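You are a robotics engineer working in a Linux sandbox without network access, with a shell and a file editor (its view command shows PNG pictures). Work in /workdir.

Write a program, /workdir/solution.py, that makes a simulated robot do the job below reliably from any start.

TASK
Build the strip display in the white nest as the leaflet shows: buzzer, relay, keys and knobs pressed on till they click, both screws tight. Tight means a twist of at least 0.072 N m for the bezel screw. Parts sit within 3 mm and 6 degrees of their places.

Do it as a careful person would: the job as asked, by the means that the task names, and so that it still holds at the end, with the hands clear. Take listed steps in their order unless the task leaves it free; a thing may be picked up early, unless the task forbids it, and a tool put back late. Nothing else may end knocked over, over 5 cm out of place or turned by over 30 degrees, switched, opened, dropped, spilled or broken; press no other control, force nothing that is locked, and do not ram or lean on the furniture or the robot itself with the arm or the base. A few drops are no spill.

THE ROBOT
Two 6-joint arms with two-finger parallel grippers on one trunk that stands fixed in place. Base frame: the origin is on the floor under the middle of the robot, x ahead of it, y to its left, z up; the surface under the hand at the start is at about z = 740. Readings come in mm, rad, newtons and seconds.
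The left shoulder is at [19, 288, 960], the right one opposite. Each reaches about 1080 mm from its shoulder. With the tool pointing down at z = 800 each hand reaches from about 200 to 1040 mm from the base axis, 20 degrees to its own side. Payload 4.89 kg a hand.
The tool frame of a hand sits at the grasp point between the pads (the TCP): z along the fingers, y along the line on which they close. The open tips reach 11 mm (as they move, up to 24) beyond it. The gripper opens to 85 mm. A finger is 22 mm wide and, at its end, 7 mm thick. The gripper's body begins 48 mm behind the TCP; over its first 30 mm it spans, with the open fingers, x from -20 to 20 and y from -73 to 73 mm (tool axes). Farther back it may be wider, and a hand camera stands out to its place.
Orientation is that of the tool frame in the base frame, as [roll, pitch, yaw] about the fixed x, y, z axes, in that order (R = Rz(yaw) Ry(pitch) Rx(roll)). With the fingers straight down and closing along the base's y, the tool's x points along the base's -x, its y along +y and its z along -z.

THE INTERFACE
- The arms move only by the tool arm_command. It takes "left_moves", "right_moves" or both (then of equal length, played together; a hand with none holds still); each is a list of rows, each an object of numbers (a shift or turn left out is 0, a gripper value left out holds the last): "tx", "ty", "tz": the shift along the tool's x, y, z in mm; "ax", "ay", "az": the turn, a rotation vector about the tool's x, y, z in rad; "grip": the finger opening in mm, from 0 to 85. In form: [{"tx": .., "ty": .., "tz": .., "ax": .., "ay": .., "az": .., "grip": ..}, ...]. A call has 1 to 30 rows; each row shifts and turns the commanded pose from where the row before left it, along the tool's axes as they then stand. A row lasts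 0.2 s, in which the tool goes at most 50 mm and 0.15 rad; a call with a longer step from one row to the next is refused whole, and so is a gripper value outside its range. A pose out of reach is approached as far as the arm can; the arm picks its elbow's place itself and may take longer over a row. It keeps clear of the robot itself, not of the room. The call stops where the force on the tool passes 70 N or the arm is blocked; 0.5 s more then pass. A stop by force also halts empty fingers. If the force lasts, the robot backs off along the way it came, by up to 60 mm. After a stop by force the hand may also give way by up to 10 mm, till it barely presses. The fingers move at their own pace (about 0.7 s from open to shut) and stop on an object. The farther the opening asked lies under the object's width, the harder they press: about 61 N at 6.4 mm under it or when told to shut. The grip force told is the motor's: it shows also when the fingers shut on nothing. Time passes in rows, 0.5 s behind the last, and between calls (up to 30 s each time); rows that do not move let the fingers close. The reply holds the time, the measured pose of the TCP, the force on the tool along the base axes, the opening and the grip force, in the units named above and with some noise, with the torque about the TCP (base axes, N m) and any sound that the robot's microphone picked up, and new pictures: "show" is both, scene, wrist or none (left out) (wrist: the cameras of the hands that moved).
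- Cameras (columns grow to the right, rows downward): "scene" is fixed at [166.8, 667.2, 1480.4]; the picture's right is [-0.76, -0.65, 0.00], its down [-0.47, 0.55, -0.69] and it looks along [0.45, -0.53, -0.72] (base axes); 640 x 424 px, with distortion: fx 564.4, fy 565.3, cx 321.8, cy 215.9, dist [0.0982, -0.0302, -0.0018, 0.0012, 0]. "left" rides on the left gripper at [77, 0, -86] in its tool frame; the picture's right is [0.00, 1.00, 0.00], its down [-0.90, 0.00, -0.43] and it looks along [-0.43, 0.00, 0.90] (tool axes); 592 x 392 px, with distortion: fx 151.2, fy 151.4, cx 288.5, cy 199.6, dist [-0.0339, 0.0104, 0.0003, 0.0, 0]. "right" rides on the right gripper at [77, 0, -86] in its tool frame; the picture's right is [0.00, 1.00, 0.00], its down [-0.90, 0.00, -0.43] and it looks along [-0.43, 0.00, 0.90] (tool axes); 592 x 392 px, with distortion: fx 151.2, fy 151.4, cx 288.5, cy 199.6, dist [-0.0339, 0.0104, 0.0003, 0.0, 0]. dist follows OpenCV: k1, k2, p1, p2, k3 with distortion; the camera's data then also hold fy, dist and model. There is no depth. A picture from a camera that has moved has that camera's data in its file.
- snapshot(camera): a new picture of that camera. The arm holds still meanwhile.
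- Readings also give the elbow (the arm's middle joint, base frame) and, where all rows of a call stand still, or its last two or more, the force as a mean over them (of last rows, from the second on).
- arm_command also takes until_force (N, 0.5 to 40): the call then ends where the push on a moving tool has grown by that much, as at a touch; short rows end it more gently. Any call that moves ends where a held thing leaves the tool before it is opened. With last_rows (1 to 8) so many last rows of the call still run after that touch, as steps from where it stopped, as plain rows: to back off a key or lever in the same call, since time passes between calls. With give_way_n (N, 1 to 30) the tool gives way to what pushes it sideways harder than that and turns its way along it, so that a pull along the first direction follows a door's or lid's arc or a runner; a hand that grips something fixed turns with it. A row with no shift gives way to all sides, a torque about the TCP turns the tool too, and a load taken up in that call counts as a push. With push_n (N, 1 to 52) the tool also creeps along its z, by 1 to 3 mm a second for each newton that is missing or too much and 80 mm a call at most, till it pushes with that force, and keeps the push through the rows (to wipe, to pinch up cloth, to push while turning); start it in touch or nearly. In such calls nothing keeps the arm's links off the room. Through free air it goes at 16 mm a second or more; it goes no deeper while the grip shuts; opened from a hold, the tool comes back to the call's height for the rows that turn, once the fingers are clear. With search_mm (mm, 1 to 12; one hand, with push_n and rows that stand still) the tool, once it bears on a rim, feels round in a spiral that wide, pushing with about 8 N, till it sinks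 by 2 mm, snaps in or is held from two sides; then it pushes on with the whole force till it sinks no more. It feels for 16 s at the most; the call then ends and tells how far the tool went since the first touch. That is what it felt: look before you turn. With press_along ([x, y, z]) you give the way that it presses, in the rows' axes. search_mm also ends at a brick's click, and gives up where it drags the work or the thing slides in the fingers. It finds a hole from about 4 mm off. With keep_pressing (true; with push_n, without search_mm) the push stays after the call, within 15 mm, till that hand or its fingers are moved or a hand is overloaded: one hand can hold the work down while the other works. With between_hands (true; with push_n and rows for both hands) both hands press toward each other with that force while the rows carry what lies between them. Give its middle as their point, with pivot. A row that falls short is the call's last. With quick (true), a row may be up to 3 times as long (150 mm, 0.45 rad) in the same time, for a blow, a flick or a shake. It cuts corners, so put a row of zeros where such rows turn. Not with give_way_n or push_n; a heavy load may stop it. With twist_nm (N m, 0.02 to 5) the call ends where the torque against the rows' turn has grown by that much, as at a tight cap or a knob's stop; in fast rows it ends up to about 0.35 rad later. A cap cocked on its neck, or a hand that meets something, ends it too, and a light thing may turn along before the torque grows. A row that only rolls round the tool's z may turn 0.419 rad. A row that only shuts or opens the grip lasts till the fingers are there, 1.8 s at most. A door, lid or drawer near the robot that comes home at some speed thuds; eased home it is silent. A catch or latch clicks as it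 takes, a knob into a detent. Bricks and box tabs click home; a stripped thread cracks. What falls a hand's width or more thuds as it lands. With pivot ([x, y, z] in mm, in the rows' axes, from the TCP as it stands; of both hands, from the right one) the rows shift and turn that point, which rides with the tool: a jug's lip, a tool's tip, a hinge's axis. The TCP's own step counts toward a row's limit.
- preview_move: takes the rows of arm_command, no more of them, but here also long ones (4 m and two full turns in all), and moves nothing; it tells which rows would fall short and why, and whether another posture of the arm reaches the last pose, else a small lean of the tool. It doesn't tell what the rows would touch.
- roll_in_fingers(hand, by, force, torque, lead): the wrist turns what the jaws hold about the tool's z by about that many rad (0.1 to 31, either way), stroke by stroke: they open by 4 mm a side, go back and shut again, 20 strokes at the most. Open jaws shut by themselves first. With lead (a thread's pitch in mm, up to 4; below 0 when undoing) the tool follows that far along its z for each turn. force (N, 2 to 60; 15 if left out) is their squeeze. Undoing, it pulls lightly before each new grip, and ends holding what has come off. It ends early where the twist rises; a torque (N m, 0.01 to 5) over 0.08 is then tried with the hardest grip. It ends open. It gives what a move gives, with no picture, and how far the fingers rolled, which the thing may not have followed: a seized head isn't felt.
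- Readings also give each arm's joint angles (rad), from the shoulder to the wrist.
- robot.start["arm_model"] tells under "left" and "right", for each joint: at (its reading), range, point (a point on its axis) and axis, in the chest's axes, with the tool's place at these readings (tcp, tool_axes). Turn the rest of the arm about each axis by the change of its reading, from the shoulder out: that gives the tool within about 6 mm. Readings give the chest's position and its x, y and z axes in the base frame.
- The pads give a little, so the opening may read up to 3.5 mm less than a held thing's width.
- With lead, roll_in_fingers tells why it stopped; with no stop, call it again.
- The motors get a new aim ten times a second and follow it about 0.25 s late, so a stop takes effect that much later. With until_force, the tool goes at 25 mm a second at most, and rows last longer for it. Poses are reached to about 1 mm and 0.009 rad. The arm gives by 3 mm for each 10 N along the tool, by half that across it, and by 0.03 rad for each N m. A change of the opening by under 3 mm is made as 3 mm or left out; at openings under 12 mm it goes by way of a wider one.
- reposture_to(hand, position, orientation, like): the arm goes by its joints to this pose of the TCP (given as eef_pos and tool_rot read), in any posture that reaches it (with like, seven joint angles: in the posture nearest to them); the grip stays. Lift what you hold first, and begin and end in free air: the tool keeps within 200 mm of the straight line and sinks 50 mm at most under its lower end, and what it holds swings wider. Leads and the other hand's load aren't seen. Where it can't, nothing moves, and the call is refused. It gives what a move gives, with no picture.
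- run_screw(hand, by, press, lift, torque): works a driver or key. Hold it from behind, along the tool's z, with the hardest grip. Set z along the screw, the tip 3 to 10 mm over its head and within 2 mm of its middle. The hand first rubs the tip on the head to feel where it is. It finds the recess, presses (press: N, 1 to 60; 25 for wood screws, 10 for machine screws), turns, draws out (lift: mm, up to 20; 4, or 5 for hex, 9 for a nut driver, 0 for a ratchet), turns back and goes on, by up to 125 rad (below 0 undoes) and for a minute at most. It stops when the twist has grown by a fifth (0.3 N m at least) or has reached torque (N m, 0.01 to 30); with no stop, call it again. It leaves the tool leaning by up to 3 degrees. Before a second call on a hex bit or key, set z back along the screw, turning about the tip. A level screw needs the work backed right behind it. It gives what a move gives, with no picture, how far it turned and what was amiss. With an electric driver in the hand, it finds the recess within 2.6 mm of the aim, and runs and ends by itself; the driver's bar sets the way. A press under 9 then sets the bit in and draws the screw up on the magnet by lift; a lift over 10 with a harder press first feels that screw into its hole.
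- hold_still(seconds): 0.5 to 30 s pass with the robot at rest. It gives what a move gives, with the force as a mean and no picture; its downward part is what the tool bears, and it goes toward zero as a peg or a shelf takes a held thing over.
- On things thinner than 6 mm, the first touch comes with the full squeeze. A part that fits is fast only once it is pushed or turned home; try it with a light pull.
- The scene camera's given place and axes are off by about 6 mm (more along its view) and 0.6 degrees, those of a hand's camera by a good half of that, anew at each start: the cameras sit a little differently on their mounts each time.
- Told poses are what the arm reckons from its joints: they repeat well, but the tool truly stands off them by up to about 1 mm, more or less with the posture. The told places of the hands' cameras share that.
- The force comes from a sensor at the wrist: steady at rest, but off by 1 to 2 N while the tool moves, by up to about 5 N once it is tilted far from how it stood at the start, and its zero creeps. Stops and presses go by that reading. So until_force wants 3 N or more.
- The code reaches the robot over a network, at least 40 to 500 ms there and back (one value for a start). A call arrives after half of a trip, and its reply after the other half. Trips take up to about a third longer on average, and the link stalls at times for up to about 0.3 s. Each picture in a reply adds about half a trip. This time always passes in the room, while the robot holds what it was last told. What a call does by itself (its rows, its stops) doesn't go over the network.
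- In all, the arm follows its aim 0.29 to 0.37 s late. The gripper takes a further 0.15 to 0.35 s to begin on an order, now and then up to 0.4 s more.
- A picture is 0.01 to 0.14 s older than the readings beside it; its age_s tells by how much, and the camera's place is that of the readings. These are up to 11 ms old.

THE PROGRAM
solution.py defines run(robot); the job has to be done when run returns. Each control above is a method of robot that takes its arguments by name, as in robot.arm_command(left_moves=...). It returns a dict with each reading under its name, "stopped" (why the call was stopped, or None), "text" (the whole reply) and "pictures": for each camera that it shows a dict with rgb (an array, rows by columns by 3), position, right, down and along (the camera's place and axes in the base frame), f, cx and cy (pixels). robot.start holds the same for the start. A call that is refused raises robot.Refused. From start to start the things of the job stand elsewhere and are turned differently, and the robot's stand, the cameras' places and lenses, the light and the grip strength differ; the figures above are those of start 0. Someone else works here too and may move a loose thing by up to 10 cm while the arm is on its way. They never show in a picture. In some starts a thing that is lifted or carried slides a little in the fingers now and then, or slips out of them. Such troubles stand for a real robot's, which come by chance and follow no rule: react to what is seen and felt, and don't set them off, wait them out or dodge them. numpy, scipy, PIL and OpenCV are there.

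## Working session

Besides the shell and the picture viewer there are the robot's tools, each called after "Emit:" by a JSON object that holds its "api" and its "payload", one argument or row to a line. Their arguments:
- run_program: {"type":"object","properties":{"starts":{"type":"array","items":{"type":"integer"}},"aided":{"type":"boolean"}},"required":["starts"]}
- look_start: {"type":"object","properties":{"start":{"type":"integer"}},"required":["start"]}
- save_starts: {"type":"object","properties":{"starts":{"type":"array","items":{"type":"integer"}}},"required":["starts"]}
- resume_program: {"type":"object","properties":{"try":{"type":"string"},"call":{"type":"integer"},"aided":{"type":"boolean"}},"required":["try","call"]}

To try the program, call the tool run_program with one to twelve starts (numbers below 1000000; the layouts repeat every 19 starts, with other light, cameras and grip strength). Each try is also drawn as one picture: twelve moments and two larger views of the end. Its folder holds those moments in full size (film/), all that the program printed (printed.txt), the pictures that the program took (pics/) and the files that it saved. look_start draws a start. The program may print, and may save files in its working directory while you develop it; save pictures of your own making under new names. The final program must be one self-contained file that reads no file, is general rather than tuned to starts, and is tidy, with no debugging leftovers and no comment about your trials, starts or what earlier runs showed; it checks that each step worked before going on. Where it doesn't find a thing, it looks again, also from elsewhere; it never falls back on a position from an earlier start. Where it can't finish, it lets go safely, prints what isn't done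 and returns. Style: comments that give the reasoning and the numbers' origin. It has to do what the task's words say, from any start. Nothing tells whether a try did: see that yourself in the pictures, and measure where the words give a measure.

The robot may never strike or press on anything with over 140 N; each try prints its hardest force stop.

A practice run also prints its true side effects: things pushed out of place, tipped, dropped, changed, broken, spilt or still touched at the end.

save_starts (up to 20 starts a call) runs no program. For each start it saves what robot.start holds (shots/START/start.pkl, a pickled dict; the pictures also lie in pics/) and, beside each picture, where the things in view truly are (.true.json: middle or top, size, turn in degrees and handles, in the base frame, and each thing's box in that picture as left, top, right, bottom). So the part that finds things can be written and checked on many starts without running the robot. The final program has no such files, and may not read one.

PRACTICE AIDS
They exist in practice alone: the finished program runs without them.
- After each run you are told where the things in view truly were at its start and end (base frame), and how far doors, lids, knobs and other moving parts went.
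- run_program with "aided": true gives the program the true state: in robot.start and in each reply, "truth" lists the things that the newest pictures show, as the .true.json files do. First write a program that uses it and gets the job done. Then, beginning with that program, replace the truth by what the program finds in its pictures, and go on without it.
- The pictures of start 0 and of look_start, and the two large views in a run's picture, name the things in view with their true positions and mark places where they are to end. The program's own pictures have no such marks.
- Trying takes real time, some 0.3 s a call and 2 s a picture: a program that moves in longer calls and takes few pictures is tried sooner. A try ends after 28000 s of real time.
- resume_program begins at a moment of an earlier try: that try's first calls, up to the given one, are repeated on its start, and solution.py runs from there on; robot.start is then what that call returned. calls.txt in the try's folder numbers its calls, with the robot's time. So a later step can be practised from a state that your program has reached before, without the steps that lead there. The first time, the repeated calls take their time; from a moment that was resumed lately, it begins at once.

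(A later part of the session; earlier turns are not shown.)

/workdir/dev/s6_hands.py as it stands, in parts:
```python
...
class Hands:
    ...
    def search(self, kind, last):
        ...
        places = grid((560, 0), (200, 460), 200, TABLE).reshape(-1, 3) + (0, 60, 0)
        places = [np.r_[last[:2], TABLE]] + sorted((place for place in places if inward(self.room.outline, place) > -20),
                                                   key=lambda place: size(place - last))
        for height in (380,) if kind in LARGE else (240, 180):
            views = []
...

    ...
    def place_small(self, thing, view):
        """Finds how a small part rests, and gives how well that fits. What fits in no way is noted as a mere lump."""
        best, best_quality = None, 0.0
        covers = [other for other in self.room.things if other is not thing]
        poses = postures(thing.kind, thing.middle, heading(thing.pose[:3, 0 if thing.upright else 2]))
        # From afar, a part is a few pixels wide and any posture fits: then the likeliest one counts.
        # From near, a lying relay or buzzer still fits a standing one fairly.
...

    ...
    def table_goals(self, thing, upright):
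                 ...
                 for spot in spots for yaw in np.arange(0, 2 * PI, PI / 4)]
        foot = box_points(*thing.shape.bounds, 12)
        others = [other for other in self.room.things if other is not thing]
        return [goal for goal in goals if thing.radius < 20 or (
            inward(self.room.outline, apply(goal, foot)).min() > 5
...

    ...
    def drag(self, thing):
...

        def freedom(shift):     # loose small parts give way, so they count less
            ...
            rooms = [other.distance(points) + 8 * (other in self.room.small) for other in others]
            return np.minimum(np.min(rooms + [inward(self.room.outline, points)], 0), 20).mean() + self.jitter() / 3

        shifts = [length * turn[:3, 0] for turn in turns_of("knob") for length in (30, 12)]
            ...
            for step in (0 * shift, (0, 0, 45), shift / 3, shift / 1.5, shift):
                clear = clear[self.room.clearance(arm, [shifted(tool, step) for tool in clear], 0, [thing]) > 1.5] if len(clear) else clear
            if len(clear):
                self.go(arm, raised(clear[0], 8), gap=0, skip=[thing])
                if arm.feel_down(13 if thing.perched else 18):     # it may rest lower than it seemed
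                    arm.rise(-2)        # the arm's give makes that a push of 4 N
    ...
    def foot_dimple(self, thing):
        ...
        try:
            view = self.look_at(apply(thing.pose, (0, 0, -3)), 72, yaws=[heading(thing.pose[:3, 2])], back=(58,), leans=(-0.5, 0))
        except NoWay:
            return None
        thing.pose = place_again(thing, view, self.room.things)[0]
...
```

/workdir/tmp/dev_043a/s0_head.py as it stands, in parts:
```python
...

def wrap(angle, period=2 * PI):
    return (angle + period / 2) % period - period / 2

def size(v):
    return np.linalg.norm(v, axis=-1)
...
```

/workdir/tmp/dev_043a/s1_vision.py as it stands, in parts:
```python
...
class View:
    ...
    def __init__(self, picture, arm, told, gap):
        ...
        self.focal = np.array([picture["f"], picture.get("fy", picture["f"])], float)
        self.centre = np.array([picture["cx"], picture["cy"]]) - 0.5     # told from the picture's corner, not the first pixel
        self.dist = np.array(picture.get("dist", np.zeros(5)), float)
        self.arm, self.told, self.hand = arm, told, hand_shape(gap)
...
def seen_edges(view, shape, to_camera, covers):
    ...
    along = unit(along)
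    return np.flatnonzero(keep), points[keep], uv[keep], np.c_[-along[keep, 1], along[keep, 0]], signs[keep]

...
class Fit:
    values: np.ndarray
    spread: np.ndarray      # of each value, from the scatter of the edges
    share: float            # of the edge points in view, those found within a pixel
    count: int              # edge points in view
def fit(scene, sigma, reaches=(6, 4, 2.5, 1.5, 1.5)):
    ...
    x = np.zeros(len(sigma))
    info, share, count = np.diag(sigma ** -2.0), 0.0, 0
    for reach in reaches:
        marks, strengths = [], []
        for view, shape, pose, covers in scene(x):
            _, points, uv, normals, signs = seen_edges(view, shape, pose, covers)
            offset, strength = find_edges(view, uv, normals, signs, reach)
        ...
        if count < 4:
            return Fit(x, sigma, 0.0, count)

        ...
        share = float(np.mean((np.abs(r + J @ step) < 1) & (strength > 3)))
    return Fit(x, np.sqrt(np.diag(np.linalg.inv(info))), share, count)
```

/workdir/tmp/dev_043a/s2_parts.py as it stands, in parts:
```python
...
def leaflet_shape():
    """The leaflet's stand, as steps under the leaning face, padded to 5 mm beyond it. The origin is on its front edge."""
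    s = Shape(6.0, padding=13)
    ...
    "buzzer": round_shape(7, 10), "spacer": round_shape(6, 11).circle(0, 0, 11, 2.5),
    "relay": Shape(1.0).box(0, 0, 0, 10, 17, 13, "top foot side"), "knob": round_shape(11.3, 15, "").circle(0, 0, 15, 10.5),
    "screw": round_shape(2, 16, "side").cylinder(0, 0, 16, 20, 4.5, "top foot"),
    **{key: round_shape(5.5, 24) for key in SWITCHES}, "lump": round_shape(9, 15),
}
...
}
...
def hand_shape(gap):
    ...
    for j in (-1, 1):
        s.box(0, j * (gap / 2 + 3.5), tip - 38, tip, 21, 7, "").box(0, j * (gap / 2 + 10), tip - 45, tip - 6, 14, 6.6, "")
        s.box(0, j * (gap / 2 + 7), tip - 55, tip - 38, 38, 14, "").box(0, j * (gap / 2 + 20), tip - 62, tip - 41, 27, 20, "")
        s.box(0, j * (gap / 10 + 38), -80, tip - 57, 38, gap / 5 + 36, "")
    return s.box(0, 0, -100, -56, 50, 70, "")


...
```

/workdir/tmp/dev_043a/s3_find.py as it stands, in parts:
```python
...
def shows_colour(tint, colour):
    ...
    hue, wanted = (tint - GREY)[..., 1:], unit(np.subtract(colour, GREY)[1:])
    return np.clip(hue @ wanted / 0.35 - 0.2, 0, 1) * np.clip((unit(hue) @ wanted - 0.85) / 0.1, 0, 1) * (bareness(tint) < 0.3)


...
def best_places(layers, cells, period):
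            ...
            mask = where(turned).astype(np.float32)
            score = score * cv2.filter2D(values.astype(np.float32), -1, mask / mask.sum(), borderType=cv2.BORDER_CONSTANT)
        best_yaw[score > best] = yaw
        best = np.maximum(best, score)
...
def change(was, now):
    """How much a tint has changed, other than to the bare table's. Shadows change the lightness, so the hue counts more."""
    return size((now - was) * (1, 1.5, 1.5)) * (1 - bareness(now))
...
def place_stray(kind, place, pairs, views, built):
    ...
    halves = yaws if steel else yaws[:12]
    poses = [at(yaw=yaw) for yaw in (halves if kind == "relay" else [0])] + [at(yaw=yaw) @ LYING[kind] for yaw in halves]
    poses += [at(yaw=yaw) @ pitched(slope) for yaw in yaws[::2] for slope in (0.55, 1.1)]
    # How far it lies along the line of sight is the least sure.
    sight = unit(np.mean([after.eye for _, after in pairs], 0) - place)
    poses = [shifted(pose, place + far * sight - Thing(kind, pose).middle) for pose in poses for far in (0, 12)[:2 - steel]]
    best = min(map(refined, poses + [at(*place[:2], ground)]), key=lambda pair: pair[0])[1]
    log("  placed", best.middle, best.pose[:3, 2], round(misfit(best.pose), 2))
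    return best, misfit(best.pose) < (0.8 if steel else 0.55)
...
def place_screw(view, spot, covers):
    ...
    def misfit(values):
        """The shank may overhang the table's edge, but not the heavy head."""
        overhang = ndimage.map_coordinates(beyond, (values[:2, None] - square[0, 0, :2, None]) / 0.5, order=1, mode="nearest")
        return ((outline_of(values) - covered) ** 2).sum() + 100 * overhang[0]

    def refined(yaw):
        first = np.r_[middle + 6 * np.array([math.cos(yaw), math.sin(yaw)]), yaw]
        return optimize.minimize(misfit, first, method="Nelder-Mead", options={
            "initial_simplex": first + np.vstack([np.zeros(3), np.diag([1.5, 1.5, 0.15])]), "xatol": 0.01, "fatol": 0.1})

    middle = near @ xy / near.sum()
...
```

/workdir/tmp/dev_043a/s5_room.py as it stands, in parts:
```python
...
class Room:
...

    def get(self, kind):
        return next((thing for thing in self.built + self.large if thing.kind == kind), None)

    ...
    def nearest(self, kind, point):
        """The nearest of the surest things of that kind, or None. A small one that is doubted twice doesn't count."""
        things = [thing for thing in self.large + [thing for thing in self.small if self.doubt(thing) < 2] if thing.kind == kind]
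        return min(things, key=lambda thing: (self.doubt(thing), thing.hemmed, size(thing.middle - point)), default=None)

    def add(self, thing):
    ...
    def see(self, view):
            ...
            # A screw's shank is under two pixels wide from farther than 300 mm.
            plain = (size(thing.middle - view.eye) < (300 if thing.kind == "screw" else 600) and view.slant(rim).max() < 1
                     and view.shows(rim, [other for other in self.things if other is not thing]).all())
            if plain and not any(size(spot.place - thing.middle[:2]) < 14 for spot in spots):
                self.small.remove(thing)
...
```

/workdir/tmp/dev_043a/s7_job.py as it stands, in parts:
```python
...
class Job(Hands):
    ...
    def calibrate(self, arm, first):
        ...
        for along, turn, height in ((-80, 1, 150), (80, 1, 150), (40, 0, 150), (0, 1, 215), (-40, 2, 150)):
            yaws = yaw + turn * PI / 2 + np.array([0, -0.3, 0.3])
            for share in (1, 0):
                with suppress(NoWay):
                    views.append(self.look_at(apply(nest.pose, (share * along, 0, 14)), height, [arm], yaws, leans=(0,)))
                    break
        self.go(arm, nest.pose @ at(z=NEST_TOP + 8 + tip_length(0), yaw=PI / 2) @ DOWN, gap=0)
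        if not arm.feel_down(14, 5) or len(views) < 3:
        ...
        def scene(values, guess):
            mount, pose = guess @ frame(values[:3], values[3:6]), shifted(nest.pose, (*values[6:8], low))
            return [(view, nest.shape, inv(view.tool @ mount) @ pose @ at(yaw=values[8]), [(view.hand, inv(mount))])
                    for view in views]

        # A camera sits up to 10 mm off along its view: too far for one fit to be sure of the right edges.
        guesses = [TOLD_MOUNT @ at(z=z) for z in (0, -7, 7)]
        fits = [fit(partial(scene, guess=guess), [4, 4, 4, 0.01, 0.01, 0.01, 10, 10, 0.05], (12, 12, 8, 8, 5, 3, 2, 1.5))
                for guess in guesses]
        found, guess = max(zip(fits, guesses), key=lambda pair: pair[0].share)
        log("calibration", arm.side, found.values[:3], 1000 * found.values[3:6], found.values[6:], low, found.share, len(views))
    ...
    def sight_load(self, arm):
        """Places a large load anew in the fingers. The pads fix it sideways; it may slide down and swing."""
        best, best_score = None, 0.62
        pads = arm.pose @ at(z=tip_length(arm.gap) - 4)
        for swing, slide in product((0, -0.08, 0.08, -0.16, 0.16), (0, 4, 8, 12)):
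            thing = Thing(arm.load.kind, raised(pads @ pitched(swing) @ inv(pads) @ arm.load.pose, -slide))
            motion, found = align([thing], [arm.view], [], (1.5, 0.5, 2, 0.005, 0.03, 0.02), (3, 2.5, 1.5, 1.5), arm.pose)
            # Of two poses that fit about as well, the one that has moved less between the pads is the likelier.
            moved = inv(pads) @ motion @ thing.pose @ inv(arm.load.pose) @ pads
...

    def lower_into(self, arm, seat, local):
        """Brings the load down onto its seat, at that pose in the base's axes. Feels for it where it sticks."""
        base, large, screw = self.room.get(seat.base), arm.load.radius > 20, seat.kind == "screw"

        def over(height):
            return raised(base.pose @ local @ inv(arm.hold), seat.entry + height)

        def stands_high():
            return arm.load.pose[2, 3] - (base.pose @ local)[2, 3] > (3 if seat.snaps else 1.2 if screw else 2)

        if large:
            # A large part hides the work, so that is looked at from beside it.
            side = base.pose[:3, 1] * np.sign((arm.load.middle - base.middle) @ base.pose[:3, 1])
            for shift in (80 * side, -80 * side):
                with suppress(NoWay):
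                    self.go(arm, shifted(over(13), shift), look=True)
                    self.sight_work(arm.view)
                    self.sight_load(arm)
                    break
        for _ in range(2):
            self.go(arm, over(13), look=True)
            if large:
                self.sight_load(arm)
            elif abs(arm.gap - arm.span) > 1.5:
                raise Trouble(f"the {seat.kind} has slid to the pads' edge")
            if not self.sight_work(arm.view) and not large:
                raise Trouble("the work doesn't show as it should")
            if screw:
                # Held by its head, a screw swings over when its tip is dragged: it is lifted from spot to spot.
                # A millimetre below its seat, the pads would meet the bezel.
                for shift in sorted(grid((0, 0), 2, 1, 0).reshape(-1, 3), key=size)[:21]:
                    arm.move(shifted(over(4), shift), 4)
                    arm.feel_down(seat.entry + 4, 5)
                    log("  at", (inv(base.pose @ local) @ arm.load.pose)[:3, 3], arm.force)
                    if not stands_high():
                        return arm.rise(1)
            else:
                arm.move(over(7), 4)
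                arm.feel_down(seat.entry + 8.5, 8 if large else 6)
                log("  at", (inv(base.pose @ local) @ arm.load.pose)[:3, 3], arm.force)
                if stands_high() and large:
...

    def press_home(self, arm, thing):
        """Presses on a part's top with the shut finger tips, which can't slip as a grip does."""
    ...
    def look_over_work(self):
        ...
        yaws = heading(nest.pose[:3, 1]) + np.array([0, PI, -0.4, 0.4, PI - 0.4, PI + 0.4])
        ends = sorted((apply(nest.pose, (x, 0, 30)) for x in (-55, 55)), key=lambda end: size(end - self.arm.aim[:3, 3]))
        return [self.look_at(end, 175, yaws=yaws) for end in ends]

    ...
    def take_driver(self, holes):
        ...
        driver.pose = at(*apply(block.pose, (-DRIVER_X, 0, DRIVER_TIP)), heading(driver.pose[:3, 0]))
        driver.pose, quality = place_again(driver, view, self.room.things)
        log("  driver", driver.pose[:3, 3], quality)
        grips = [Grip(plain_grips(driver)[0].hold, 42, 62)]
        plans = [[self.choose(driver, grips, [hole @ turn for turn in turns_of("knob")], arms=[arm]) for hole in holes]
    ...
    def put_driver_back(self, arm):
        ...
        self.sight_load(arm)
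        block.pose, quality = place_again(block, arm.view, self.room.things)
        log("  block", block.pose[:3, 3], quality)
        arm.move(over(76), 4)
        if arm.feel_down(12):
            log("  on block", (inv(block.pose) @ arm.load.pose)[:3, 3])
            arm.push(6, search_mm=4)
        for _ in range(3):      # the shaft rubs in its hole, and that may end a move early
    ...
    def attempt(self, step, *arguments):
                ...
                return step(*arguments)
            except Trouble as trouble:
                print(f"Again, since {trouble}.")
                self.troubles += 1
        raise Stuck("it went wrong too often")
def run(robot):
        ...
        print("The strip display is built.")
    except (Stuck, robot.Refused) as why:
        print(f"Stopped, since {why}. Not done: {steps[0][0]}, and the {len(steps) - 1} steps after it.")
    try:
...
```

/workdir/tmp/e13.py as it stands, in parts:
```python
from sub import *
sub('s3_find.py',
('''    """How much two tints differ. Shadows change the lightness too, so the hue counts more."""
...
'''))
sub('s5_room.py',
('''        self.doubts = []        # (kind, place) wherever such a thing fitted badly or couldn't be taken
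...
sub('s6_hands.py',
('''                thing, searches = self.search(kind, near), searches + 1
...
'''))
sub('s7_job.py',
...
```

```bash
cd /workdir && cat > tmp/tidy1.py <<'EOF'
from sub import *
cut('s0_head.py','def wrap(','def size(','')
sub('s1_vision.py',
("""        self.centre = np.array([picture["cx"], picture["cy"]]) - 0.5     # told from the picture's corner, not the first pixel
""","""        self.centre = np.array([picture["cx"], picture["cy"]]) - 0.5     # told from the corner, not the first pixel
"""),
("""    spread: np.ndarray      # of each value, from the scatter of the edges
""",""),
("""    info, share, count = np.diag(sigma ** -2.0), 0.0, 0
""","""    share, count = 0.0, 0
"""),
("return Fit(x, sigma, 0.0, count)","return Fit(x, 0.0, count)"),
("    return Fit(x, np.sqrt(np.diag(np.linalg.inv(info))), share, count)\n\n\n\n","    return Fit(x, share, count)\n\n\n"),
("""    return np.flatnonzero(keep), points[keep], uv[keep], np.c_[-along[keep, 1], along[keep, 0]], signs[keep]""",
 """    return points[keep], uv[keep], np.c_[-along[keep, 1], along[keep, 0]], signs[keep]"""),
("_, points, uv, normals, signs = seen_edges","points, uv, normals, signs = seen_edges"),
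)
sub('s2_parts.py',
('''    """The leaflet's stand, as steps under the leaning face, padded to 5 mm beyond it. The origin is on its front edge."""''',
 '''    """The leaflet's stand, from its front edge on: steps under the leaning face, padded to 5 mm beyond it."""'''),
('''    "relay": Shape(1.0).box(0, 0, 0, 10, 17, 13, "top foot side"), "knob": round_shape(11.3, 15, "").circle(0, 0, 15, 10.5),
''','''    "relay": Shape(1.0).box(0, 0, 0, 10, 17, 13, "top foot side"),
    "knob": round_shape(11.3, 15, "").circle(0, 0, 15, 10.5),
'''),
('''        s.box(0, j * (gap / 2 + 3.5), tip - 38, tip, 21, 7, "").box(0, j * (gap / 2 + 10), tip - 45, tip - 6, 14, 6.6, "")
        s.box(0, j * (gap / 2 + 7), tip - 55, tip - 38, 38, 14, "").box(0, j * (gap / 2 + 20), tip - 62, tip - 41, 27, 20, "")
''','''        s.box(0, j * (gap / 2 + 3.5), tip - 38, tip, 21, 7, "")
        s.box(0, j * (gap / 2 + 10), tip - 45, tip - 6, 14, 6.6, "")
        s.box(0, j * (gap / 2 + 7), tip - 55, tip - 38, 38, 14, "")
        s.box(0, j * (gap / 2 + 20), tip - 62, tip - 41, 27, 20, "")
'''),
)
sub('s3_find.py',
('''    return np.clip(hue @ wanted / 0.35 - 0.2, 0, 1) * np.clip((unit(hue) @ wanted - 0.85) / 0.1, 0, 1) * (bareness(tint) < 0.3)
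''','''    strong, pure = np.clip(hue @ wanted / 0.35 - 0.2, 0, 1), np.clip((unit(hue) @ wanted - 0.85) / 0.1, 0, 1)
    return strong * pure * (bareness(tint) < 0.3)
'''),
('''            score = score * cv2.filter2D(values.astype(np.float32), -1, mask / mask.sum(), borderType=cv2.BORDER_CONSTANT)
''','''            mask /= mask.sum()
            score = score * cv2.filter2D(values.astype(np.float32), -1, mask, borderType=cv2.BORDER_CONSTANT)
'''),
('''    """How much a tint has changed, other than to the bare table's. Shadows change the lightness, so the hue counts more."""''',
 '''    """How much a tint has changed, other than to the bare table's. Shadows change the lightness: that counts less."""'''),
('''    poses = [at(yaw=yaw) for yaw in (halves if kind == "relay" else [0])] + [at(yaw=yaw) @ LYING[kind] for yaw in halves]
''','''    poses = [at(yaw=yaw) for yaw in (halves if kind == "relay" else [0])]
    poses += [at(yaw=yaw) @ LYING[kind] for yaw in halves]
'''),
('''    poses = [shifted(pose, place + far * sight - Thing(kind, pose).middle) for pose in poses for far in (0, 12)[:2 - steel]]
''','''    poses = [shifted(pose, place + far * sight - Thing(kind, pose).middle)
             for pose in poses for far in ((0,) if steel else (0, 12))]
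'''),
('''        overhang = ndimage.map_coordinates(beyond, (values[:2, None] - square[0, 0, :2, None]) / 0.5, order=1, mode="nearest")
''','''        cell = (values[:2] - square[0, 0, :2]) / 0.5
        overhang = ndimage.map_coordinates(beyond, cell[:, None], order=1, mode="nearest")
'''),
('''        return optimize.minimize(misfit, first, method="Nelder-Mead", options={
            "initial_simplex": first + np.vstack([np.zeros(3), np.diag([1.5, 1.5, 0.15])]), "xatol": 0.01, "fatol": 0.1})
''','''        simplex = first + np.vstack([np.zeros(3), np.diag([1.5, 1.5, 0.15])])
        return optimize.minimize(misfit, first, method="Nelder-Mead",
                                 options={"initial_simplex": simplex, "xatol": 0.01, "fatol": 0.1})
'''),
)
sub('s5_room.py',
('''        things = [thing for thing in self.large + [thing for thing in self.small if self.doubt(thing) < 2] if thing.kind == kind]
        return min(things, key=lambda thing: (self.doubt(thing), thing.hemmed, size(thing.middle - point)), default=None)
''','''        things = self.large + [thing for thing in self.small if self.doubt(thing) < 2]
        return min((thing for thing in things if thing.kind == kind), default=None,
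                   key=lambda thing: (self.doubt(thing), thing.hemmed, size(thing.middle - point)))
'''),
('''            plain = (size(thing.middle - view.eye) < (300 if thing.kind == "screw" else 600) and view.slant(rim).max() < 1
                     and view.shows(rim, [other for other in self.things if other is not thing]).all())
''','''            near = size(thing.middle - view.eye) < (300 if thing.kind == "screw" else 600)
            plain = near and view.slant(rim).max() < 1 and view.shows(rim, self.others(thing)).all()
'''),
('''    def get(self, kind):
''','''    def others(self, thing):
        return [other for other in self.things if other is not thing]

    def get(self, kind):
'''),
)
sub('s6_hands.py',
('''        places = [np.r_[last[:2], TABLE]] + sorted((place for place in places if inward(self.room.outline, place) > -20),
                                                   key=lambda place: size(place - last))
''','''        places = places[inward(self.room.outline, places) > -20]
        places = [np.r_[last[:2], TABLE]] + sorted(places, key=lambda place: size(place - last))
'''),
('''                clear = clear[self.room.clearance(arm, [shifted(tool, step) for tool in clear], 0, [thing]) > 1.5] if len(clear) else clear
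''','''                if len(clear):
                    clear = clear[self.room.clearance(arm, [shifted(tool, step) for tool in clear], 0, [thing]) > 1.5]
'''),
('''            view = self.look_at(apply(thing.pose, (0, 0, -3)), 72, yaws=[heading(thing.pose[:3, 2])], back=(58,), leans=(-0.5, 0))
''','''            view = self.look_at(apply(thing.pose, (0, 0, -3)), 72, yaws=[heading(thing.pose[:3, 2])],
                                back=(58,), leans=(-0.5, 0))
'''),
('''        best, best_quality = None, 0.0
        covers = [other for other in self.room.things if other is not thing]
''','''        best, best_quality, covers = None, 0.0, self.room.others(thing)
'''),
('''        foot = box_points(*thing.shape.bounds, 12)
        others = [other for other in self.room.things if other is not thing]
''','''        foot, others = box_points(*thing.shape.bounds, 12), self.room.others(thing)
'''),
('''        others = [other for other in self.room.things if other is not thing]
        rim, tools =''','''        others = self.room.others(thing)
        rim, tools ='''),
('''        covers = [other for other in self.room.things if other is not thing]
        plain = view.shows(apply(thing.pose, grid((0, 0), 3, 6, 0).reshape(-1, 3)), covers, 0).all()
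''','''        plain = view.shows(apply(thing.pose, grid((0, 0), 3, 6, 0).reshape(-1, 3)), self.room.others(thing), 0).all()
'''),
('''            return min(np.minimum''' if False else '''            return np.minimum(np.min(rooms + [inward(self.room.outline, points)], 0), 20).mean() + self.jitter() / 3
''','''            return np.minimum(np.min(rooms + [inward(self.room.outline, points)], 0), 20).mean() + self.jitter() / 3
'''),
)
sub('s7_job.py',
('''            mount, pose = guess @ frame(values[:3], values[3:6]), shifted(nest.pose, (*values[6:8], low))
            return [(view, nest.shape, inv(view.tool @ mount) @ pose @ at(yaw=values[8]), [(view.hand, inv(mount))])
                    for view in views]
''','''            mount = guess @ frame(values[:3], values[3:6])
            pose = shifted(nest.pose, (*values[6:8], low)) @ at(yaw=values[8])
            return [(view, nest.shape, inv(view.tool @ mount) @ pose, [(view.hand, inv(mount))]) for view in views]
'''),
('''        fits = [fit(partial(scene, guess=guess), [4, 4, 4, 0.01, 0.01, 0.01, 10, 10, 0.05], (12, 12, 8, 8, 5, 3, 2, 1.5))
                for guess in guesses]
''','''        sigma = (4, 4, 4, 0.01, 0.01, 0.01, 10, 10, 0.05)       # the mount's shift and turn, then the nest's
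        fits = [fit(partial(scene, guess=guess), sigma, (12, 12, 8, 8, 5, 3, 2, 1.5)) for guess in guesses]
'''),
('''            yaws = yaw + turn * PI / 2 + np.array([0, -0.3, 0.3])
            for share in (1, 0):
                with suppress(NoWay):
                    views.append(self.look_at(apply(nest.pose, (share * along, 0, 14)), height, [arm], yaws, leans=(0,)))
                    break
''','''            yaws = yaw + turn * PI / 2 + np.array([0, -0.3, 0.3])
            for point in apply(nest.pose, [(along, 0, 14), (0, 0, 14)]):
                with suppress(NoWay):
                    views.append(self.look_at(point, height, [arm], yaws, leans=(0,)))
                    break
'''),
('''            motion, found = align([thing], [arm.view], [], (1.5, 0.5, 2, 0.005, 0.03, 0.02), (3, 2.5, 1.5, 1.5), arm.pose)
''','''            motion, found = align([thing], [arm.view], [], sigma, (3, 2.5, 1.5, 1.5), arm.pose)
'''),
('''        best, best_score = None, 0.62
        pads =''','''        best, best_score, sigma = None, 0.62, (1.5, 0.5, 2, 0.005, 0.03, 0.02)
        pads ='''),
('''        ends = sorted((apply(nest.pose, (x, 0, 30)) for x in (-55, 55)), key=lambda end: size(end - self.arm.aim[:3, 3]))
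''','''        ends = sorted(apply(nest.pose, [(-55, 0, 30), (55, 0, 30)]), key=lambda end: size(end - self.arm.aim[:3, 3]))
'''),
('''        driver.pose, quality = place_again(driver, view, self.room.things)
        log("  driver", driver.pose[:3, 3], quality)
''','''        driver.pose = place_again(driver, view, self.room.things)[0]
        log("  driver", driver.pose[:3, 3])
'''),
('''        block.pose, quality = place_again(block, arm.view, self.room.things)
        log("  block", block.pose[:3, 3], quality)
        arm.move(over(76), 4)
''','''        pose, quality = place_again(block, arm.view, self.room.things)
        if quality > 0.6:       # else the hole is felt for where the driver was taken from
            block.pose = pose
        log("  block", block.pose[:3, 3], quality)
        arm.move(over(76), 4)
'''),
)
cut('s7_job.py','    def lower_into(','    def press_home(','''    def lower_into(self, arm, seat, local):
        """Brings the load down onto its seat, at that pose in the base's axes. It has two goes, each with a look."""
        base, large = self.room.get(seat.base), arm.load.radius > 20

        def over():
            return raised(base.pose @ local @ inv(arm.hold), seat.entry + 13)

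        if large:
            # A large part hides the work, so that is looked at from beside it.
            side = base.pose[:3, 1] * np.sign((arm.load.middle - base.middle) @ base.pose[:3, 1])
            for shift in (80 * side, -80 * side):
                with suppress(NoWay):
                    self.go(arm, shifted(over(), shift), look=True)
                    self.sight_work(arm.view)
                    self.sight_load(arm)
                    break
        for _ in range(2):
            self.go(arm, over(), look=True)
            if large:
                self.sight_load(arm)
            elif abs(arm.gap - arm.span) > 1.5:
                raise Trouble(f"the {seat.kind} has slid to the pads' edge")
            if not self.sight_work(arm.view) and not large:
                raise Trouble("the work doesn't show as it should")
            if (self.insert_screw if seat.kind == "screw" else self.insert_part)(arm, seat, base.pose @ local):
                return
            arm.rise(over()[2, 3] - arm.aim[2, 3], 8)
        raise Trouble(f"the {seat.kind} doesn't go onto its seat")

    def insert_screw(self, arm, seat, goal):
        """Gives whether the screw has gone into its hole.

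        Held by its head, it swings over when its tip is dragged: it is lifted from spot to spot. A millimetre
        below its seat, the pads would meet the bezel."""
        for shift in sorted(grid((0, 0), 2, 1, 0).reshape(-1, 3), key=size)[:21]:
            arm.move(shifted(raised(goal @ inv(arm.hold), seat.entry + 4), shift), 4)
            arm.feel_down(seat.entry + 4, 5)
            log("  at", (inv(goal) @ arm.load.pose)[:3, 3], arm.force)
            if arm.load.pose[2, 3] <= goal[2, 3] + 1.2:
                arm.rise(1)
                return True
        return False

    def insert_part(self, arm, seat, goal):
        """Gives whether the part has gone down onto its seat. Where it sticks, the arm feels round for the way."""
        large = arm.load.radius > 20

        def stands_high():
            return arm.load.pose[2, 3] > goal[2, 3] + (3 if seat.snaps else 2)

        arm.move(raised(goal @ inv(arm.hold), seat.entry + 7), 4)
        arm.feel_down(seat.entry + 8.5, 8 if large else 6)
        log("  at", (inv(goal) @ arm.load.pose)[:3, 3], arm.force)
        if stands_high() and large:
            arm.push(10)
            log("  at", (inv(goal) @ arm.load.pose)[:3, 3], arm.force)
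        if stands_high():
            arm.push(10, search_mm=3)
            log("  searched", (inv(goal) @ arm.load.pose)[:3, 3])
        if seat.snaps and not arm.clicked and not stands_high():
            arm.push(0.75 * arm.squeeze)        # pushed harder than it is gripped, a part slides in the fingers
        return (seat.snaps and arm.clicked) or not stands_high()

''')
EOF
PYTHONPATH=. python3 tmp/tidy1.py && awk 'length>120 && !/^ *log\(/{print FILENAME":"FNR": "length}' dev/s[0-9]_*.py; grep -n "seen_edges\|\.spread\|wrap(" dev/*.py tmp/fs*.py tmp/pics.py | grep -v "^dev/[px]" | head; for f in dev/s[0-9]_*.py; do echo "$f: $(head -c 3 $f | od -c | head -1) ... $(tail -c 4 $f | od -c | head -1)"; done
```

```text
dev/off.py:18:        _,points,uv,n,sg=seen_edges(view,shape,pose,covers); pts.append(uv)
dev/off.py:44:            idx,points,uv,n,sg=seen_edges(view,S[key],pose,covers); off,s=find_edges(view,uv,n,sg,reach)
dev/off2.py:27:        uv=seen_edges(view,t.shape,C@t.pose,[(view.hand,inv(view.arm.mount))]+[(c.shape,C@c.pose) for c in covers if c is not t])[2]
dev/s1_vision.py:258:def seen_edges(view, shape, to_camera, covers):
dev/s1_vision.py:321:            points, uv, normals, signs = seen_edges(view, shape, pose, covers)
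dev/s0_head.py: 0000000   "   "   " ... 0000000   )  \n  \n  \n
dev/s1_vision.py: 0000000   #       - ... 0000000   )  \n  \n  \n
dev/s2_parts.py: 0000000   #       - ... 0000000   n  \n  \n  \n
dev/s3_find.py: 0000000   #       - ... 0000000   g  \n  \n  \n
dev/s4_arm.py: 0000000   #       - ... 0000000   )  \n  \n  \n
dev/s5_room.py: 0000000   #       - ... 0000000   ]  \n  \n  \n
dev/s6_hands.py: 0000000   #       - ... 0000000   "   )  \n  \n
dev/s7_job.py: 0000000   #       - ... 0000000   .   "   )  \n
```

```bash
cd /workdir && sed -i 's/if c is not t\])\[2\]/if c is not t])[1]/' dev/off2.py && python3 - <<'EOF'
import glob
fs=sorted(glob.glob('/workdir/dev/s[0-9]_*.py'))
for f in fs:
    s=open(f).read().rstrip('\n')+('\n\n\n' if f!=fs[-1] else '\n')
    open(f,'w').write(s)
EOF
FINAL=1 ./mk2.sh && cat > tmp/lint.py <<'EOF'
import ast,re,collections,builtins
src=open('/workdir/solution.py').read(); tree=ast.parse(src)
names=collections.Counter(n.id for n in ast.walk(tree) if isinstance(n,ast.Name) and isinstance(n.ctx,ast.Load))
attrs=collections.Counter(n.attr for n in ast.walk(tree) if isinstance(n,ast.Attribute) and isinstance(n.ctx,ast.Load))
for n in ast.walk(tree):
    if isinstance(n,(ast.FunctionDef,ast.ClassDef)) and not names[n.name] and not attrs[n.name] and not n.name.startswith('__'): print('unused def',n.name)
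    if isinstance(n,ast.Attribute) and isinstance(n.ctx,ast.Store) and not attrs[n.attr]: print('attr never read',n.attr,n.lineno)
    if isinstance(n,(ast.Import,ast.ImportFrom)):
        for a in n.names:
            if not names[(a.asname or a.name)]: print('unused import',a.name)
    if isinstance(n,ast.FunctionDef):
        loads={m.id for m in ast.walk(n) if isinstance(m,ast.Name) and isinstance(m.ctx,ast.Load)}
        for m in ast.walk(n):
            if isinstance(m,ast.Name) and isinstance(m.ctx,ast.Store) and m.id not in loads and m.id!='_': print('unused var',n.name,m.id,m.lineno)
        for a in n.args.args:
            if a.arg not in loads and a.arg!='self': print('unused arg',n.name,a.arg)
for n in tree.body:
    if isinstance(n,ast.Assign):
        for m in ast.walk(n.targets[0]):
            if isinstance(m,ast.Name) and not names[m.id]: print('unused global',m.id)
stores={n.id for n in ast.walk(tree) if isinstance(n,ast.Name) and not isinstance(n.ctx,ast.Load)}|{n.name for n in ast.walk(tree) if isinstance(n,(ast.FunctionDef,ast.ClassDef))}|{a.arg for a in ast.walk(tree) if isinstance(a,ast.arg)}|{(a.asname or a.name) for a in ast.walk(tree) if isinstance(a,ast.alias)}|{h.name for h in ast.walk(tree) if isinstance(h,ast.ExceptHandler)}
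for k in names:
    if k not in stores and not hasattr(builtins,k): print('undefined',k)
for i,l in enumerate(src.split('\n'),1):
    if len(l)>120: print('long',i)
    if l!=l.rstrip(): print('trail',i)
print(len(src.split('\n')),'lines', 'triple blank' if '\n\n\n\n' in src else '')
EOF
python3 tmp/lint.py; grep -niE "trial|start [0-9]|run [0-9]|debug|earlier|truth|log\(|pickle|open\(" solution.py
```

```text
unused def run
2388 lines 
168:        c = np.log(cv2.GaussianBlur(self.rgb, (0, 0), 0.5) + 6)
1704:                # Earlier goals are liked a little better, and so are short turns of the wrist.
```

```bash
cd /workdir && grep -lE "Refused|refused" runs/0[34]*/printed.txt runs/0[34]*/log.txt 2>/dev/null | head; cat > tmp/tidy2.py <<'EOF'
from sub import *
sub('s7_job.py',
('''            except Trouble as trouble:
                print(f"Again, since {trouble}.")
''','''            # A refused call has moved nothing; a picture that shows nothing to reckon with ends in a ValueError.
            except (Trouble, self.robot.Refused, ValueError) as trouble:
                log("trouble", type(trouble), __import__("traceback").format_exc() * (not isinstance(trouble, Trouble)))
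                print(f"Again, since {trouble}.")
'''),
('''    except (Stuck, robot.Refused) as why:
        print(f"Stopped, since''','''    except Exception as why:        # whatever has ended the job, the hand is still to be emptied and taken away
        log("ended", __import__("traceback").format_exc())
        print(f"Stopped, since'''),
('''    except (Stuck, robot.Refused) as why:
        print(f"The hand isn't''','''    except Stuck as why:
        print(f"The hand isn't'''),
)
EOF
PYTHONPATH=. python3 tmp/tidy2.py && ./mk2.sh && python3 -c "import ast;ast.parse(open('/workdir/solution.py').read())" && rm -rf tmp/dev_043 && cp -r dev tmp/dev_043
```

```text
(no output)
```

Emit:
{"api": "run_program", "payload": {
  "starts": [95,96,97,98,99,100,101,102]
}}

```text
start 95: the program ran to its end; ended at 1042 s after 418 calls; force stops 0; side effects: none; picture: runs/043_start95/film.png
truly, at the start (base frame, mm): rear housing middle [691.0, 323.0, 755.0], turned -103.0 degrees; circuit board middle [594.0, 350.0, 757.0], turned 91.0 degrees; orange spacer middle [455.0, -40.0, 745.0], turned -80.0 degrees; orange spacer middle [429.0, -161.0, 745.0], turned 143.0 degrees; orange spacer middle [520.0, -121.0, 745.0], turned 100.0 degrees; orange spacer middle [447.0, 199.0, 745.0], turned 54.0 degrees; screen module middle [599.0, -216.0, 744.0], turned -151.0 degrees; front bezel middle [505.0, 305.0, 752.0], turned -90.0 degrees; round buzzer middle [718.0, 88.0, 745.0], turned -46.0 degrees; yellow relay middle [767.0, -132.0, 745.0], turned -20.0 degrees; red key cap middle [622.0, -288.0, 745.0], turned 157.0 degrees; blue key cap middle [422.0, 34.0, 745.0], turned 164.0 degrees; white key cap middle [549.0, -356.0, 745.0], turned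 -55.0 degrees; bezel screw middle [536.0, 59.0, 743.0], turned 120.0 degrees; bezel screw middle [403.0, -34.0, 743.0], turned -132.0 degrees; silver knob middle [472.0, 107.0, 747.0], turned -19.0 degrees
truly, at the end (base frame, mm): rear housing middle [635.0, 6.0, 767.0], turned -90.0 degrees; screen module middle [635.0, 19.0, 778.0], turned -90.0 degrees; front bezel middle [635.0, 0.0, 773.0], turned -90.0 degrees; red key cap middle [647.0, -50.0, 777.0], turned 75.0 degrees; blue key cap middle [623.0, -50.0, 777.0], turned 134.0 degrees; white key cap middle [635.0, -67.0, 777.0], turned 149.0 degrees; silver knob middle [635.0, 92.0, 793.0], turned -33.0 degrees; silver knob middle [635.0, -92.0, 793.0], turned -149.0 degrees
#365 A screw is tight: the clutch has clicked, and 0.058 N m stayed on the bit.
#380 A screw is tight: the clutch has clicked, and 0.131 N m stayed on the bit.
#417 The strip display is built.

start 96: the program ran to its end; ended at 1204 s after 491 calls; force stops 0; side effects: none; picture: runs/043_start96/film.png
truly, at the start (base frame, mm): rear housing middle [796.0, 333.0, 755.0], turned -161.0 degrees; circuit board middle [546.0, 419.0, 757.0], turned -83.0 degrees; orange spacer middle [627.0, 247.0, 745.0], turned -172.0 degrees; orange spacer middle [458.0, 225.0, 745.0], turned -101.0 degrees; orange spacer middle [338.0, 369.0, 745.0], turned 95.0 degrees; orange spacer middle [480.0, 111.0, 745.0], turned -110.0 degrees; screen module middle [504.0, -218.0, 744.0], turned 100.0 degrees; front bezel middle [392.0, 279.0, 752.0], turned -90.0 degrees; round buzzer middle [411.0, -6.0, 745.0], turned 0.0 degrees; yellow relay middle [615.0, 34.0, 745.0], turned 133.0 degrees; red key cap middle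 [332.0, 445.0, 745.0], turned 73.0 degrees; blue key cap middle [416.0, -305.0, 745.0], turned 16.0 degrees; white key cap middle [454.0, 312.0, 745.0], turned -114.0 degrees; bezel screw middle [361.0, 101.0, 743.0], turned 179.0 degrees; bezel screw middle [464.0, -122.0, 743.0], turned -26.0 degrees; silver knob middle [343.0, -32.0, 747.0], turned -14.0 degrees
truly, at the end (base frame, mm): rear housing middle [535.0, 106.0, 767.0], turned -90.0 degrees; circuit board middle [536.0, 100.0, 778.0], turned -90.0 degrees; screen module middle [536.0, 119.0, 778.0], turned 90.0 degrees; front bezel middle [535.0, 100.0, 773.0], turned -90.0 degrees; red key cap middle [548.0, 50.0, 777.0], turned -171.0 degrees; blue key cap middle [524.0, 50.0, 777.0], turned -121.0 degrees; white key cap middle [536.0, 33.0, 777.0], turned 34.0 degrees; bezel screw middle [535.0, 212.0, 779.0], turned -22.0 degrees; bezel screw middle [535.0, -12.0, 779.0], turned 130.0 degrees; silver knob middle [536.0, 8.0, 793.0], turned -29.0 degrees; silver knob middle [535.0, 192.0, 793.0], turned -87.0 degrees
truly, parts that move: way bar (green end pushed in: it drives in; red: o slides from -5 (shut) to 5 (open) mm: 5 at the start, 5 to 5 on the way, 5 at the end
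#119 Again, since the red key has left the fingers.
#266 Again, since the spacer has left the fingers.
#422 A screw is tight: the clutch has clicked, and 0.083 N m stayed on the bit.
#452 A screw is tight: the clutch has clicked, and 0.105 N m stayed on the bit.
#490 The strip display is built.

start 97: the program ran to its end; ended at 1138 s after 412 calls; force stops 0; side effects: none; picture: runs/043_start97/film.png
truly, at the start (base frame, mm): rear housing middle [724.0, 285.0, 755.0], turned -94.0 degrees; circuit board middle [592.0, 273.0, 757.0], turned 99.0 degrees; orange spacer middle [484.0, 187.0, 745.0], turned -122.0 degrees; orange spacer middle [730.0, -36.0, 745.0], turned 152.0 degrees; orange spacer middle [641.0, -186.0, 745.0], turned 71.0 degrees; orange spacer middle [751.0, 105.0, 745.0], turned -109.0 degrees; screen module middle [490.0, -80.0, 744.0], turned 98.0 degrees; front bezel middle [490.0, 341.0, 752.0], turned -90.0 degrees; round buzzer middle [460.0, 87.0, 745.0], turned 73.0 degrees; yellow relay middle [431.0, -24.0, 745.0], turned -33.0 degrees; red key cap middle [445.0, -296.0, 745.0], turned 0.0 degrees; blue key cap middle [521.0, -170.0, 745.0], turned -62.0 degrees; white key cap middle [572.0, -1.0, 745.0], turned 164.0 degrees; bezel screw middle [528.0, -378.0, 743.0], turned -169.0 degrees; bezel screw middle [755.0, -66.0, 743.0], turned 47.0 degrees; silver knob middle [459.0, -175.0, 747.0], turned 23.0 degrees
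truly, at the end (base frame, mm): rear housing middle [635.0, 6.0, 767.0], turned -90.0 degrees; circuit board middle [635.0, 0.0, 778.0], turned -90.0 degrees; screen module middle [635.0, 19.0, 778.0], turned 90.0 degrees; front bezel middle [635.0, 0.0, 773.0], turned -90.0 degrees; red key cap middle [647.0, -50.0, 777.0], turned 153.0 degrees; blue key cap middle [623.0, -50.0, 777.0], turned 61.0 degrees; white key cap middle [635.0, -67.0, 777.0], turned -15.0 degrees; bezel screw middle [635.0, 112.0, 779.0], turned -60.0 degrees; silver knob middle [635.0, -92.0, 793.0], turned 27.0 degrees; silver knob middle [636.0, 92.0, 793.0], turned 27.0 degrees
#358 A screw is tight: the clutch has clicked, and 0.081 N m stayed on the bit.
#373 A screw is tight: the clutch has clicked, and 0.101 N m stayed on the bit.
#411 The strip display is built.

start 98: the program ran to its end; ended at 1078 s after 422 calls; force stops 0; side effects: none; picture: runs/043_start98/film.png
truly, at the start (base frame, mm): rear housing middle [751.0, 226.0, 755.0], turned -169.0 degrees; circuit board middle [571.0, 199.0, 757.0], turned -97.0 degrees; orange spacer middle [491.0, 29.0, 745.0], turned 100.0 degrees; orange spacer middle [399.0, -167.0, 745.0], turned -153.0 degrees; orange spacer middle [409.0, -220.0, 745.0], turned -27.0 degrees; orange spacer middle [570.0, -284.0, 745.0], turned 54.0 degrees; screen module middle [481.0, -504.0, 744.0], turned -11.0 degrees; front bezel middle [419.0, 46.0, 752.0], turned 83.0 degrees; round buzzer middle [650.0, 149.0, 745.0], turned -162.0 degrees; yellow relay middle [502.0, -167.0, 745.0], turned -115.0 degrees; red key cap middle [397.0, -396.0, 745.0], turned -8.0 degrees; blue key cap middle [698.0, -47.0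, 745.0], turned 83.0 degrees; white key cap middle [467.0, -277.0, 745.0], turned 128.0 degrees; bezel screw middle [516.0, -282.0, 743.0], turned -114.0 degrees; bezel screw middle [492.0, -216.0, 743.0], turned 98.0 degrees; silver knob middle [670.0, 36.0, 747.0], turned -110.0 degrees
truly, at the end (base frame, mm): rear housing middle [585.0, -93.0, 767.0], turned -90.0 degrees; circuit board middle [585.0, -100.0, 778.0], turned -90.0 degrees; orange spacer middle [600.0, -132.0, 768.0], turned -25.0 degrees; orange spacer middle [570.0, -132.0, 768.0], turned 24.0 degrees; screen module middle [585.0, -81.0, 778.0], turned -90.0 degrees; front bezel middle [585.0, -100.0, 773.0], turned -90.0 degrees; red key cap middle [597.0, -150.0, 777.0], turned -162.0 degrees; blue key cap middle [573.0, -150.0, 777.0], turned -92.0 degrees; white key cap middle [585.0, -167.0, 777.0], turned -106.0 degrees; bezel screw middle [585.0, -211.0, 779.0], turned 174.0 degrees; bezel screw middle [585.0, 13.0, 779.0], turned -48.0 degrees; silver knob middle [586.0, -8.0, 793.0], turned -81.0 degrees; silver knob middle [585.0, -192.0, 793.0], turned 134.0 degrees
#364 A screw is tight: the clutch has clicked, and 0.106 N m stayed on the bit.
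#379 A screw is tight: the clutch has clicked, and 0.095 N m stayed on the bit.
#421 The strip display is built.

start 99: the program ran to its end; ended at 1368 s after 524 calls; force stops 0; side effects: none; picture: runs/043_start99/film.png
truly, at the start (base frame, mm): rear housing middle [738.0, 308.0, 755.0], turned 97.0 degrees; circuit board middle [597.0, 230.0, 757.0], turned -86.0 degrees; orange spacer middle [748.0, 141.0, 745.0], turned -18.0 degrees; orange spacer middle [536.0, 85.0, 745.0], turned 159.0 degrees; orange spacer middle [743.0, -67.0, 745.0], turned -91.0 degrees; orange spacer middle [701.0, 112.0, 745.0], turned 39.0 degrees; screen module middle [482.0, -142.0, 744.0], turned -165.0 degrees; front bezel middle [509.0, 266.0, 752.0], turned -90.0 degrees; round buzzer middle [450.0, 215.0, 745.0], turned 145.0 degrees; yellow relay middle [531.0, 53.0, 745.0], turned -13.0 degrees; red key cap middle [558.0, -366.0, 745.0], turned -50.0 degrees; blue key cap middle [571.0, -163.0, 745.0], turned -31.0 degrees; white key cap middle [549.0, -35.0, 745.0], turned 132.0 degrees; bezel screw middle [569.0, -261.0, 743.0], turned 99.0 degrees; bezel screw middle [458.0, -251.0, 743.0], turned -55.0 degrees; silver knob middle [439.0, -38.0, 747.0], turned 22.0 degrees
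truly, at the end (base frame, mm): rear housing middle [635.0, -44.0, 767.0], turned -90.0 degrees; circuit board middle [635.0, -51.0, 778.0], turned -90.0 degrees; orange spacer middle [650.0, -83.0, 768.0], turned -27.0 degrees; orange spacer middle [621.0, 19.0, 768.0], turned 158.0 degrees; orange spacer middle [650.0, 19.0, 768.0], turned 38.0 degrees; screen module middle [636.0, -31.0, 778.0], turned 90.0 degrees; front bezel middle [635.0, -50.0, 773.0], turned -90.0 degrees; round buzzer middle [635.0, 1.0, 768.0], turned 60.0 degrees; yellow relay middle [635.0, -24.0, 768.0], turned -91.0 degrees; red key cap middle [647.0, -101.0, 777.0], turned 107.0 degrees; blue key cap middle [623.0, -101.0, 777.0], turned -141.0 degrees; white key cap middle [635.0, -118.0, 777.0], turned 69.0 degrees; bezel screw middle [635.0, -162.0, 779.0], turned 130.0 degrees; silver knob middle [634.0, -143.0, 793.0], turned -72.0 degrees; silver knob middle [636.0, 41.0, 793.0], turned -152.0 degrees
#53 Again, since the board has left the fingers.
#111 Again, since the red key isn't where it was.
#200 Again, since the white key couldn't be gripped where it was.
#238 Again, since the fingers didn't shut on the white key.
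#282 Again, since the white key has left the fingers.
#470 A screw is tight: the clutch has clicked, and 0.062 N m stayed on the bit.
#485 A screw is tight: the clutch has clicked, and 0.080 N m stayed on the bit.
#523 The strip display is built.

start 100: the program ran to its end; ended at 1655 s after 562 calls; force stops 0; side effects: none; picture: runs/043_start100/film.png
truly, at the start (base frame, mm): rear housing middle [699.0, 401.0, 755.0], turned 102.0 degrees; circuit board middle [583.0, 426.0, 757.0], turned -83.0 degrees; orange spacer middle [523.0, 192.0, 745.0], turned 117.0 degrees; orange spacer middle [434.0, 211.0, 745.0], turned 101.0 degrees; orange spacer middle [431.0, -8.0, 745.0], turned -141.0 degrees; orange spacer middle [508.0, -264.0, 745.0], turned 119.0 degrees; screen module middle [741.0, 40.0, 744.0], turned 106.0 degrees; front bezel middle [503.0, 439.0, 752.0], turned -90.0 degrees; round buzzer middle [454.0, 164.0, 745.0], turned 118.0 degrees; yellow relay middle [518.0, 274.0, 745.0], turned 35.0 degrees; red key cap middle [739.0, 230.0, 745.0], turned -52.0 degrees; blue key cap middle [494.0, 85.0, 745.0], turned 158.0 degrees; white key cap middle [470.0, -2.0, 745.0], turned 17.0 degrees; bezel screw middle [551.0, 150.0, 743.0], turned -69.0 degrees; bezel screw middle [407.0, 127.0, 743.0], turned -146.0 degrees; silver knob middle [538.0, 26.0, 747.0], turned 164.0 degrees
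truly, at the end (base frame, mm): rear housing middle [635.0, 106.0, 767.0], turned -90.0 degrees; screen module middle [635.0, 120.0, 778.0], turned 90.0 degrees; front bezel middle [635.0, 101.0, 773.0], turned -90.0 degrees; red key cap middle [647.0, 51.0, 777.0], turned 102.0 degrees; blue key cap middle [623.0, 51.0, 777.0], turned -28.0 degrees; white key cap middle [635.0, 34.0, 777.0], turned 98.0 degrees; bezel screw middle [635.0, 212.0, 779.0], turned 26.0 degrees; silver knob middle [636.0, 193.0, 793.0], turned 178.0 degrees; silver knob middle [635.0, 9.0, 793.0], turned -24.0 degrees
#223 Again, since the spacer has left the fingers.
#325 Again, since the spacer has left the fingers.
#372 Again, since the screen has left the fingers.
#396 Again, since the bezel has left the fingers.
#499 A screw is tight: the clutch has clicked, and 0.041 N m stayed on the bit.
#525 A screw is tight: the clutch has clicked, and 0.018 N m stayed on the bit.
#561 The strip display is built.

start 101: the program ran to its end; ended at 1104 s after 431 calls; force stops 0; side effects: none; picture: runs/043_start101/film.png
truly, at the start (base frame, mm): rear housing middle [594.0, 161.0, 755.0], turned -92.0 degrees; circuit board middle [492.0, 186.0, 757.0], turned -106.0 degrees; orange spacer middle [408.0, -5.0, 745.0], turned -1.0 degrees; orange spacer middle [397.0, -154.0, 745.0], turned -140.0 degrees; orange spacer middle [546.0, -269.0, 745.0], turned 98.0 degrees; orange spacer middle [593.0, -85.0, 745.0], turned -80.0 degrees; screen module middle [483.0, -409.0, 744.0], turned 3.0 degrees; front bezel middle [343.0, 198.0, 752.0], turned 101.0 degrees; round buzzer middle [382.0, -227.0, 745.0], turned 59.0 degrees; yellow relay middle [578.0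, -188.0, 745.0], turned -19.0 degrees; red key cap middle [629.0, -265.0, 745.0], turned -5.0 degrees; blue key cap middle [631.0, -202.0, 745.0], turned 177.0 degrees; white key cap middle [359.0, -49.0, 745.0], turned -106.0 degrees; bezel screw middle [561.0, -44.0, 743.0], turned 166.0 degrees; bezel screw middle [344.0, -187.0, 743.0], turned 142.0 degrees; silver knob middle [296.0, -45.0, 747.0], turned 64.0 degrees
truly, at the end (base frame, mm): rear housing middle [485.0, -94.0, 767.0], turned -90.0 degrees; circuit board middle [485.0, -99.0, 778.0], turned -90.0 degrees; screen module middle [485.0, -80.0, 778.0], turned -91.0 degrees; front bezel middle [485.0, -99.0, 773.0], turned -90.0 degrees; red key cap middle [497.0, -149.0, 777.0], turned 126.0 degrees; blue key cap middle [473.0, -149.0, 777.0], turned 179.0 degrees; white key cap middle [485.0, -166.0, 777.0], turned 74.0 degrees; bezel screw middle [485.0, -212.0, 779.0], turned 106.0 degrees; silver knob middle [485.0, -191.0, 793.0], turned 49.0 degrees; silver knob middle [486.0, -7.0, 793.0], turned 67.0 degrees
#379 A screw is tight: the clutch has clicked, and 0.090 N m stayed on the bit.
#394 A screw is tight: the clutch has clicked, and 0.107 N m stayed on the bit.
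#430 The strip display is built.

start 102: the program ran to its end; ended at 993 s after 396 calls; force stops 0; side effects: none; picture: runs/043_start102/film.png
truly, at the start (base frame, mm): rear housing middle [639.0, 82.0, 755.0], turned -91.0 degrees; circuit board middle [538.0, 257.0, 757.0], turned -88.0 degrees; orange spacer middle [363.0, 89.0, 745.0], turned 60.0 degrees; orange spacer middle [403.0, -46.0, 745.0], turned 171.0 degrees; orange spacer middle [434.0, -187.0, 745.0], turned -31.0 degrees; orange spacer middle [470.0, 83.0, 745.0], turned -8.0 degrees; screen module middle [555.0, -280.0, 744.0], turned 174.0 degrees; front bezel middle [383.0, 280.0, 752.0], turned -98.0 degrees; round buzzer middle [653.0, 342.0, 745.0], turned 1.0 degrees; yellow relay middle [411.0, 71.0, 745.0], turned -10.0 degrees; red key cap middle [370.0, -108.0, 745.0], turned 68.0 degrees; blue key cap middle [463.0, 123.0, 745.0], turned -101.0 degrees; white key cap middle [395.0, -166.0, 745.0], turned -46.0 degrees; bezel screw middle [456.0, -93.0, 743.0], turned -146.0 degrees; bezel screw middle [474.0, -251.0, 743.0], turned -5.0 degrees; silver knob middle [353.0, -39.0, 747.0], turned 17.0 degrees
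truly, at the end (base frame, mm): rear housing middle [535.0, -44.0, 767.0], turned -90.0 degrees; circuit board middle [535.0, -50.0, 778.0], turned -90.0 degrees; orange spacer middle [520.0, -82.0, 768.0], turned -32.0 degrees; screen module middle [535.0, -31.0, 778.0], turned 89.0 degrees; front bezel middle [535.0, -49.0, 773.0], turned -90.0 degrees; red key cap middle [547.0, -100.0, 777.0], turned -135.0 degrees; blue key cap middle [523.0, -100.0, 777.0], turned -150.0 degrees; white key cap middle [535.0, -117.0, 777.0], turned 135.0 degrees; bezel screw middle [535.0, 62.0, 779.0], turned -48.0 degrees; bezel screw middle [535.0, -162.0, 779.0], turned 132.0 degrees; silver knob middle [535.0, -142.0, 793.0], turned 31.0 degrees; silver knob middle [535.0, 42.0, 793.0], turned 141.0 degrees
#47 Again, since the board isn't where it was.
#343 A screw is tight: the clutch has clicked, and 0.091 N m stayed on the bit.
#358 A screw is tight: the clutch has clicked, and 0.089 N m stayed on the bit.
#395 The strip display is built.
```

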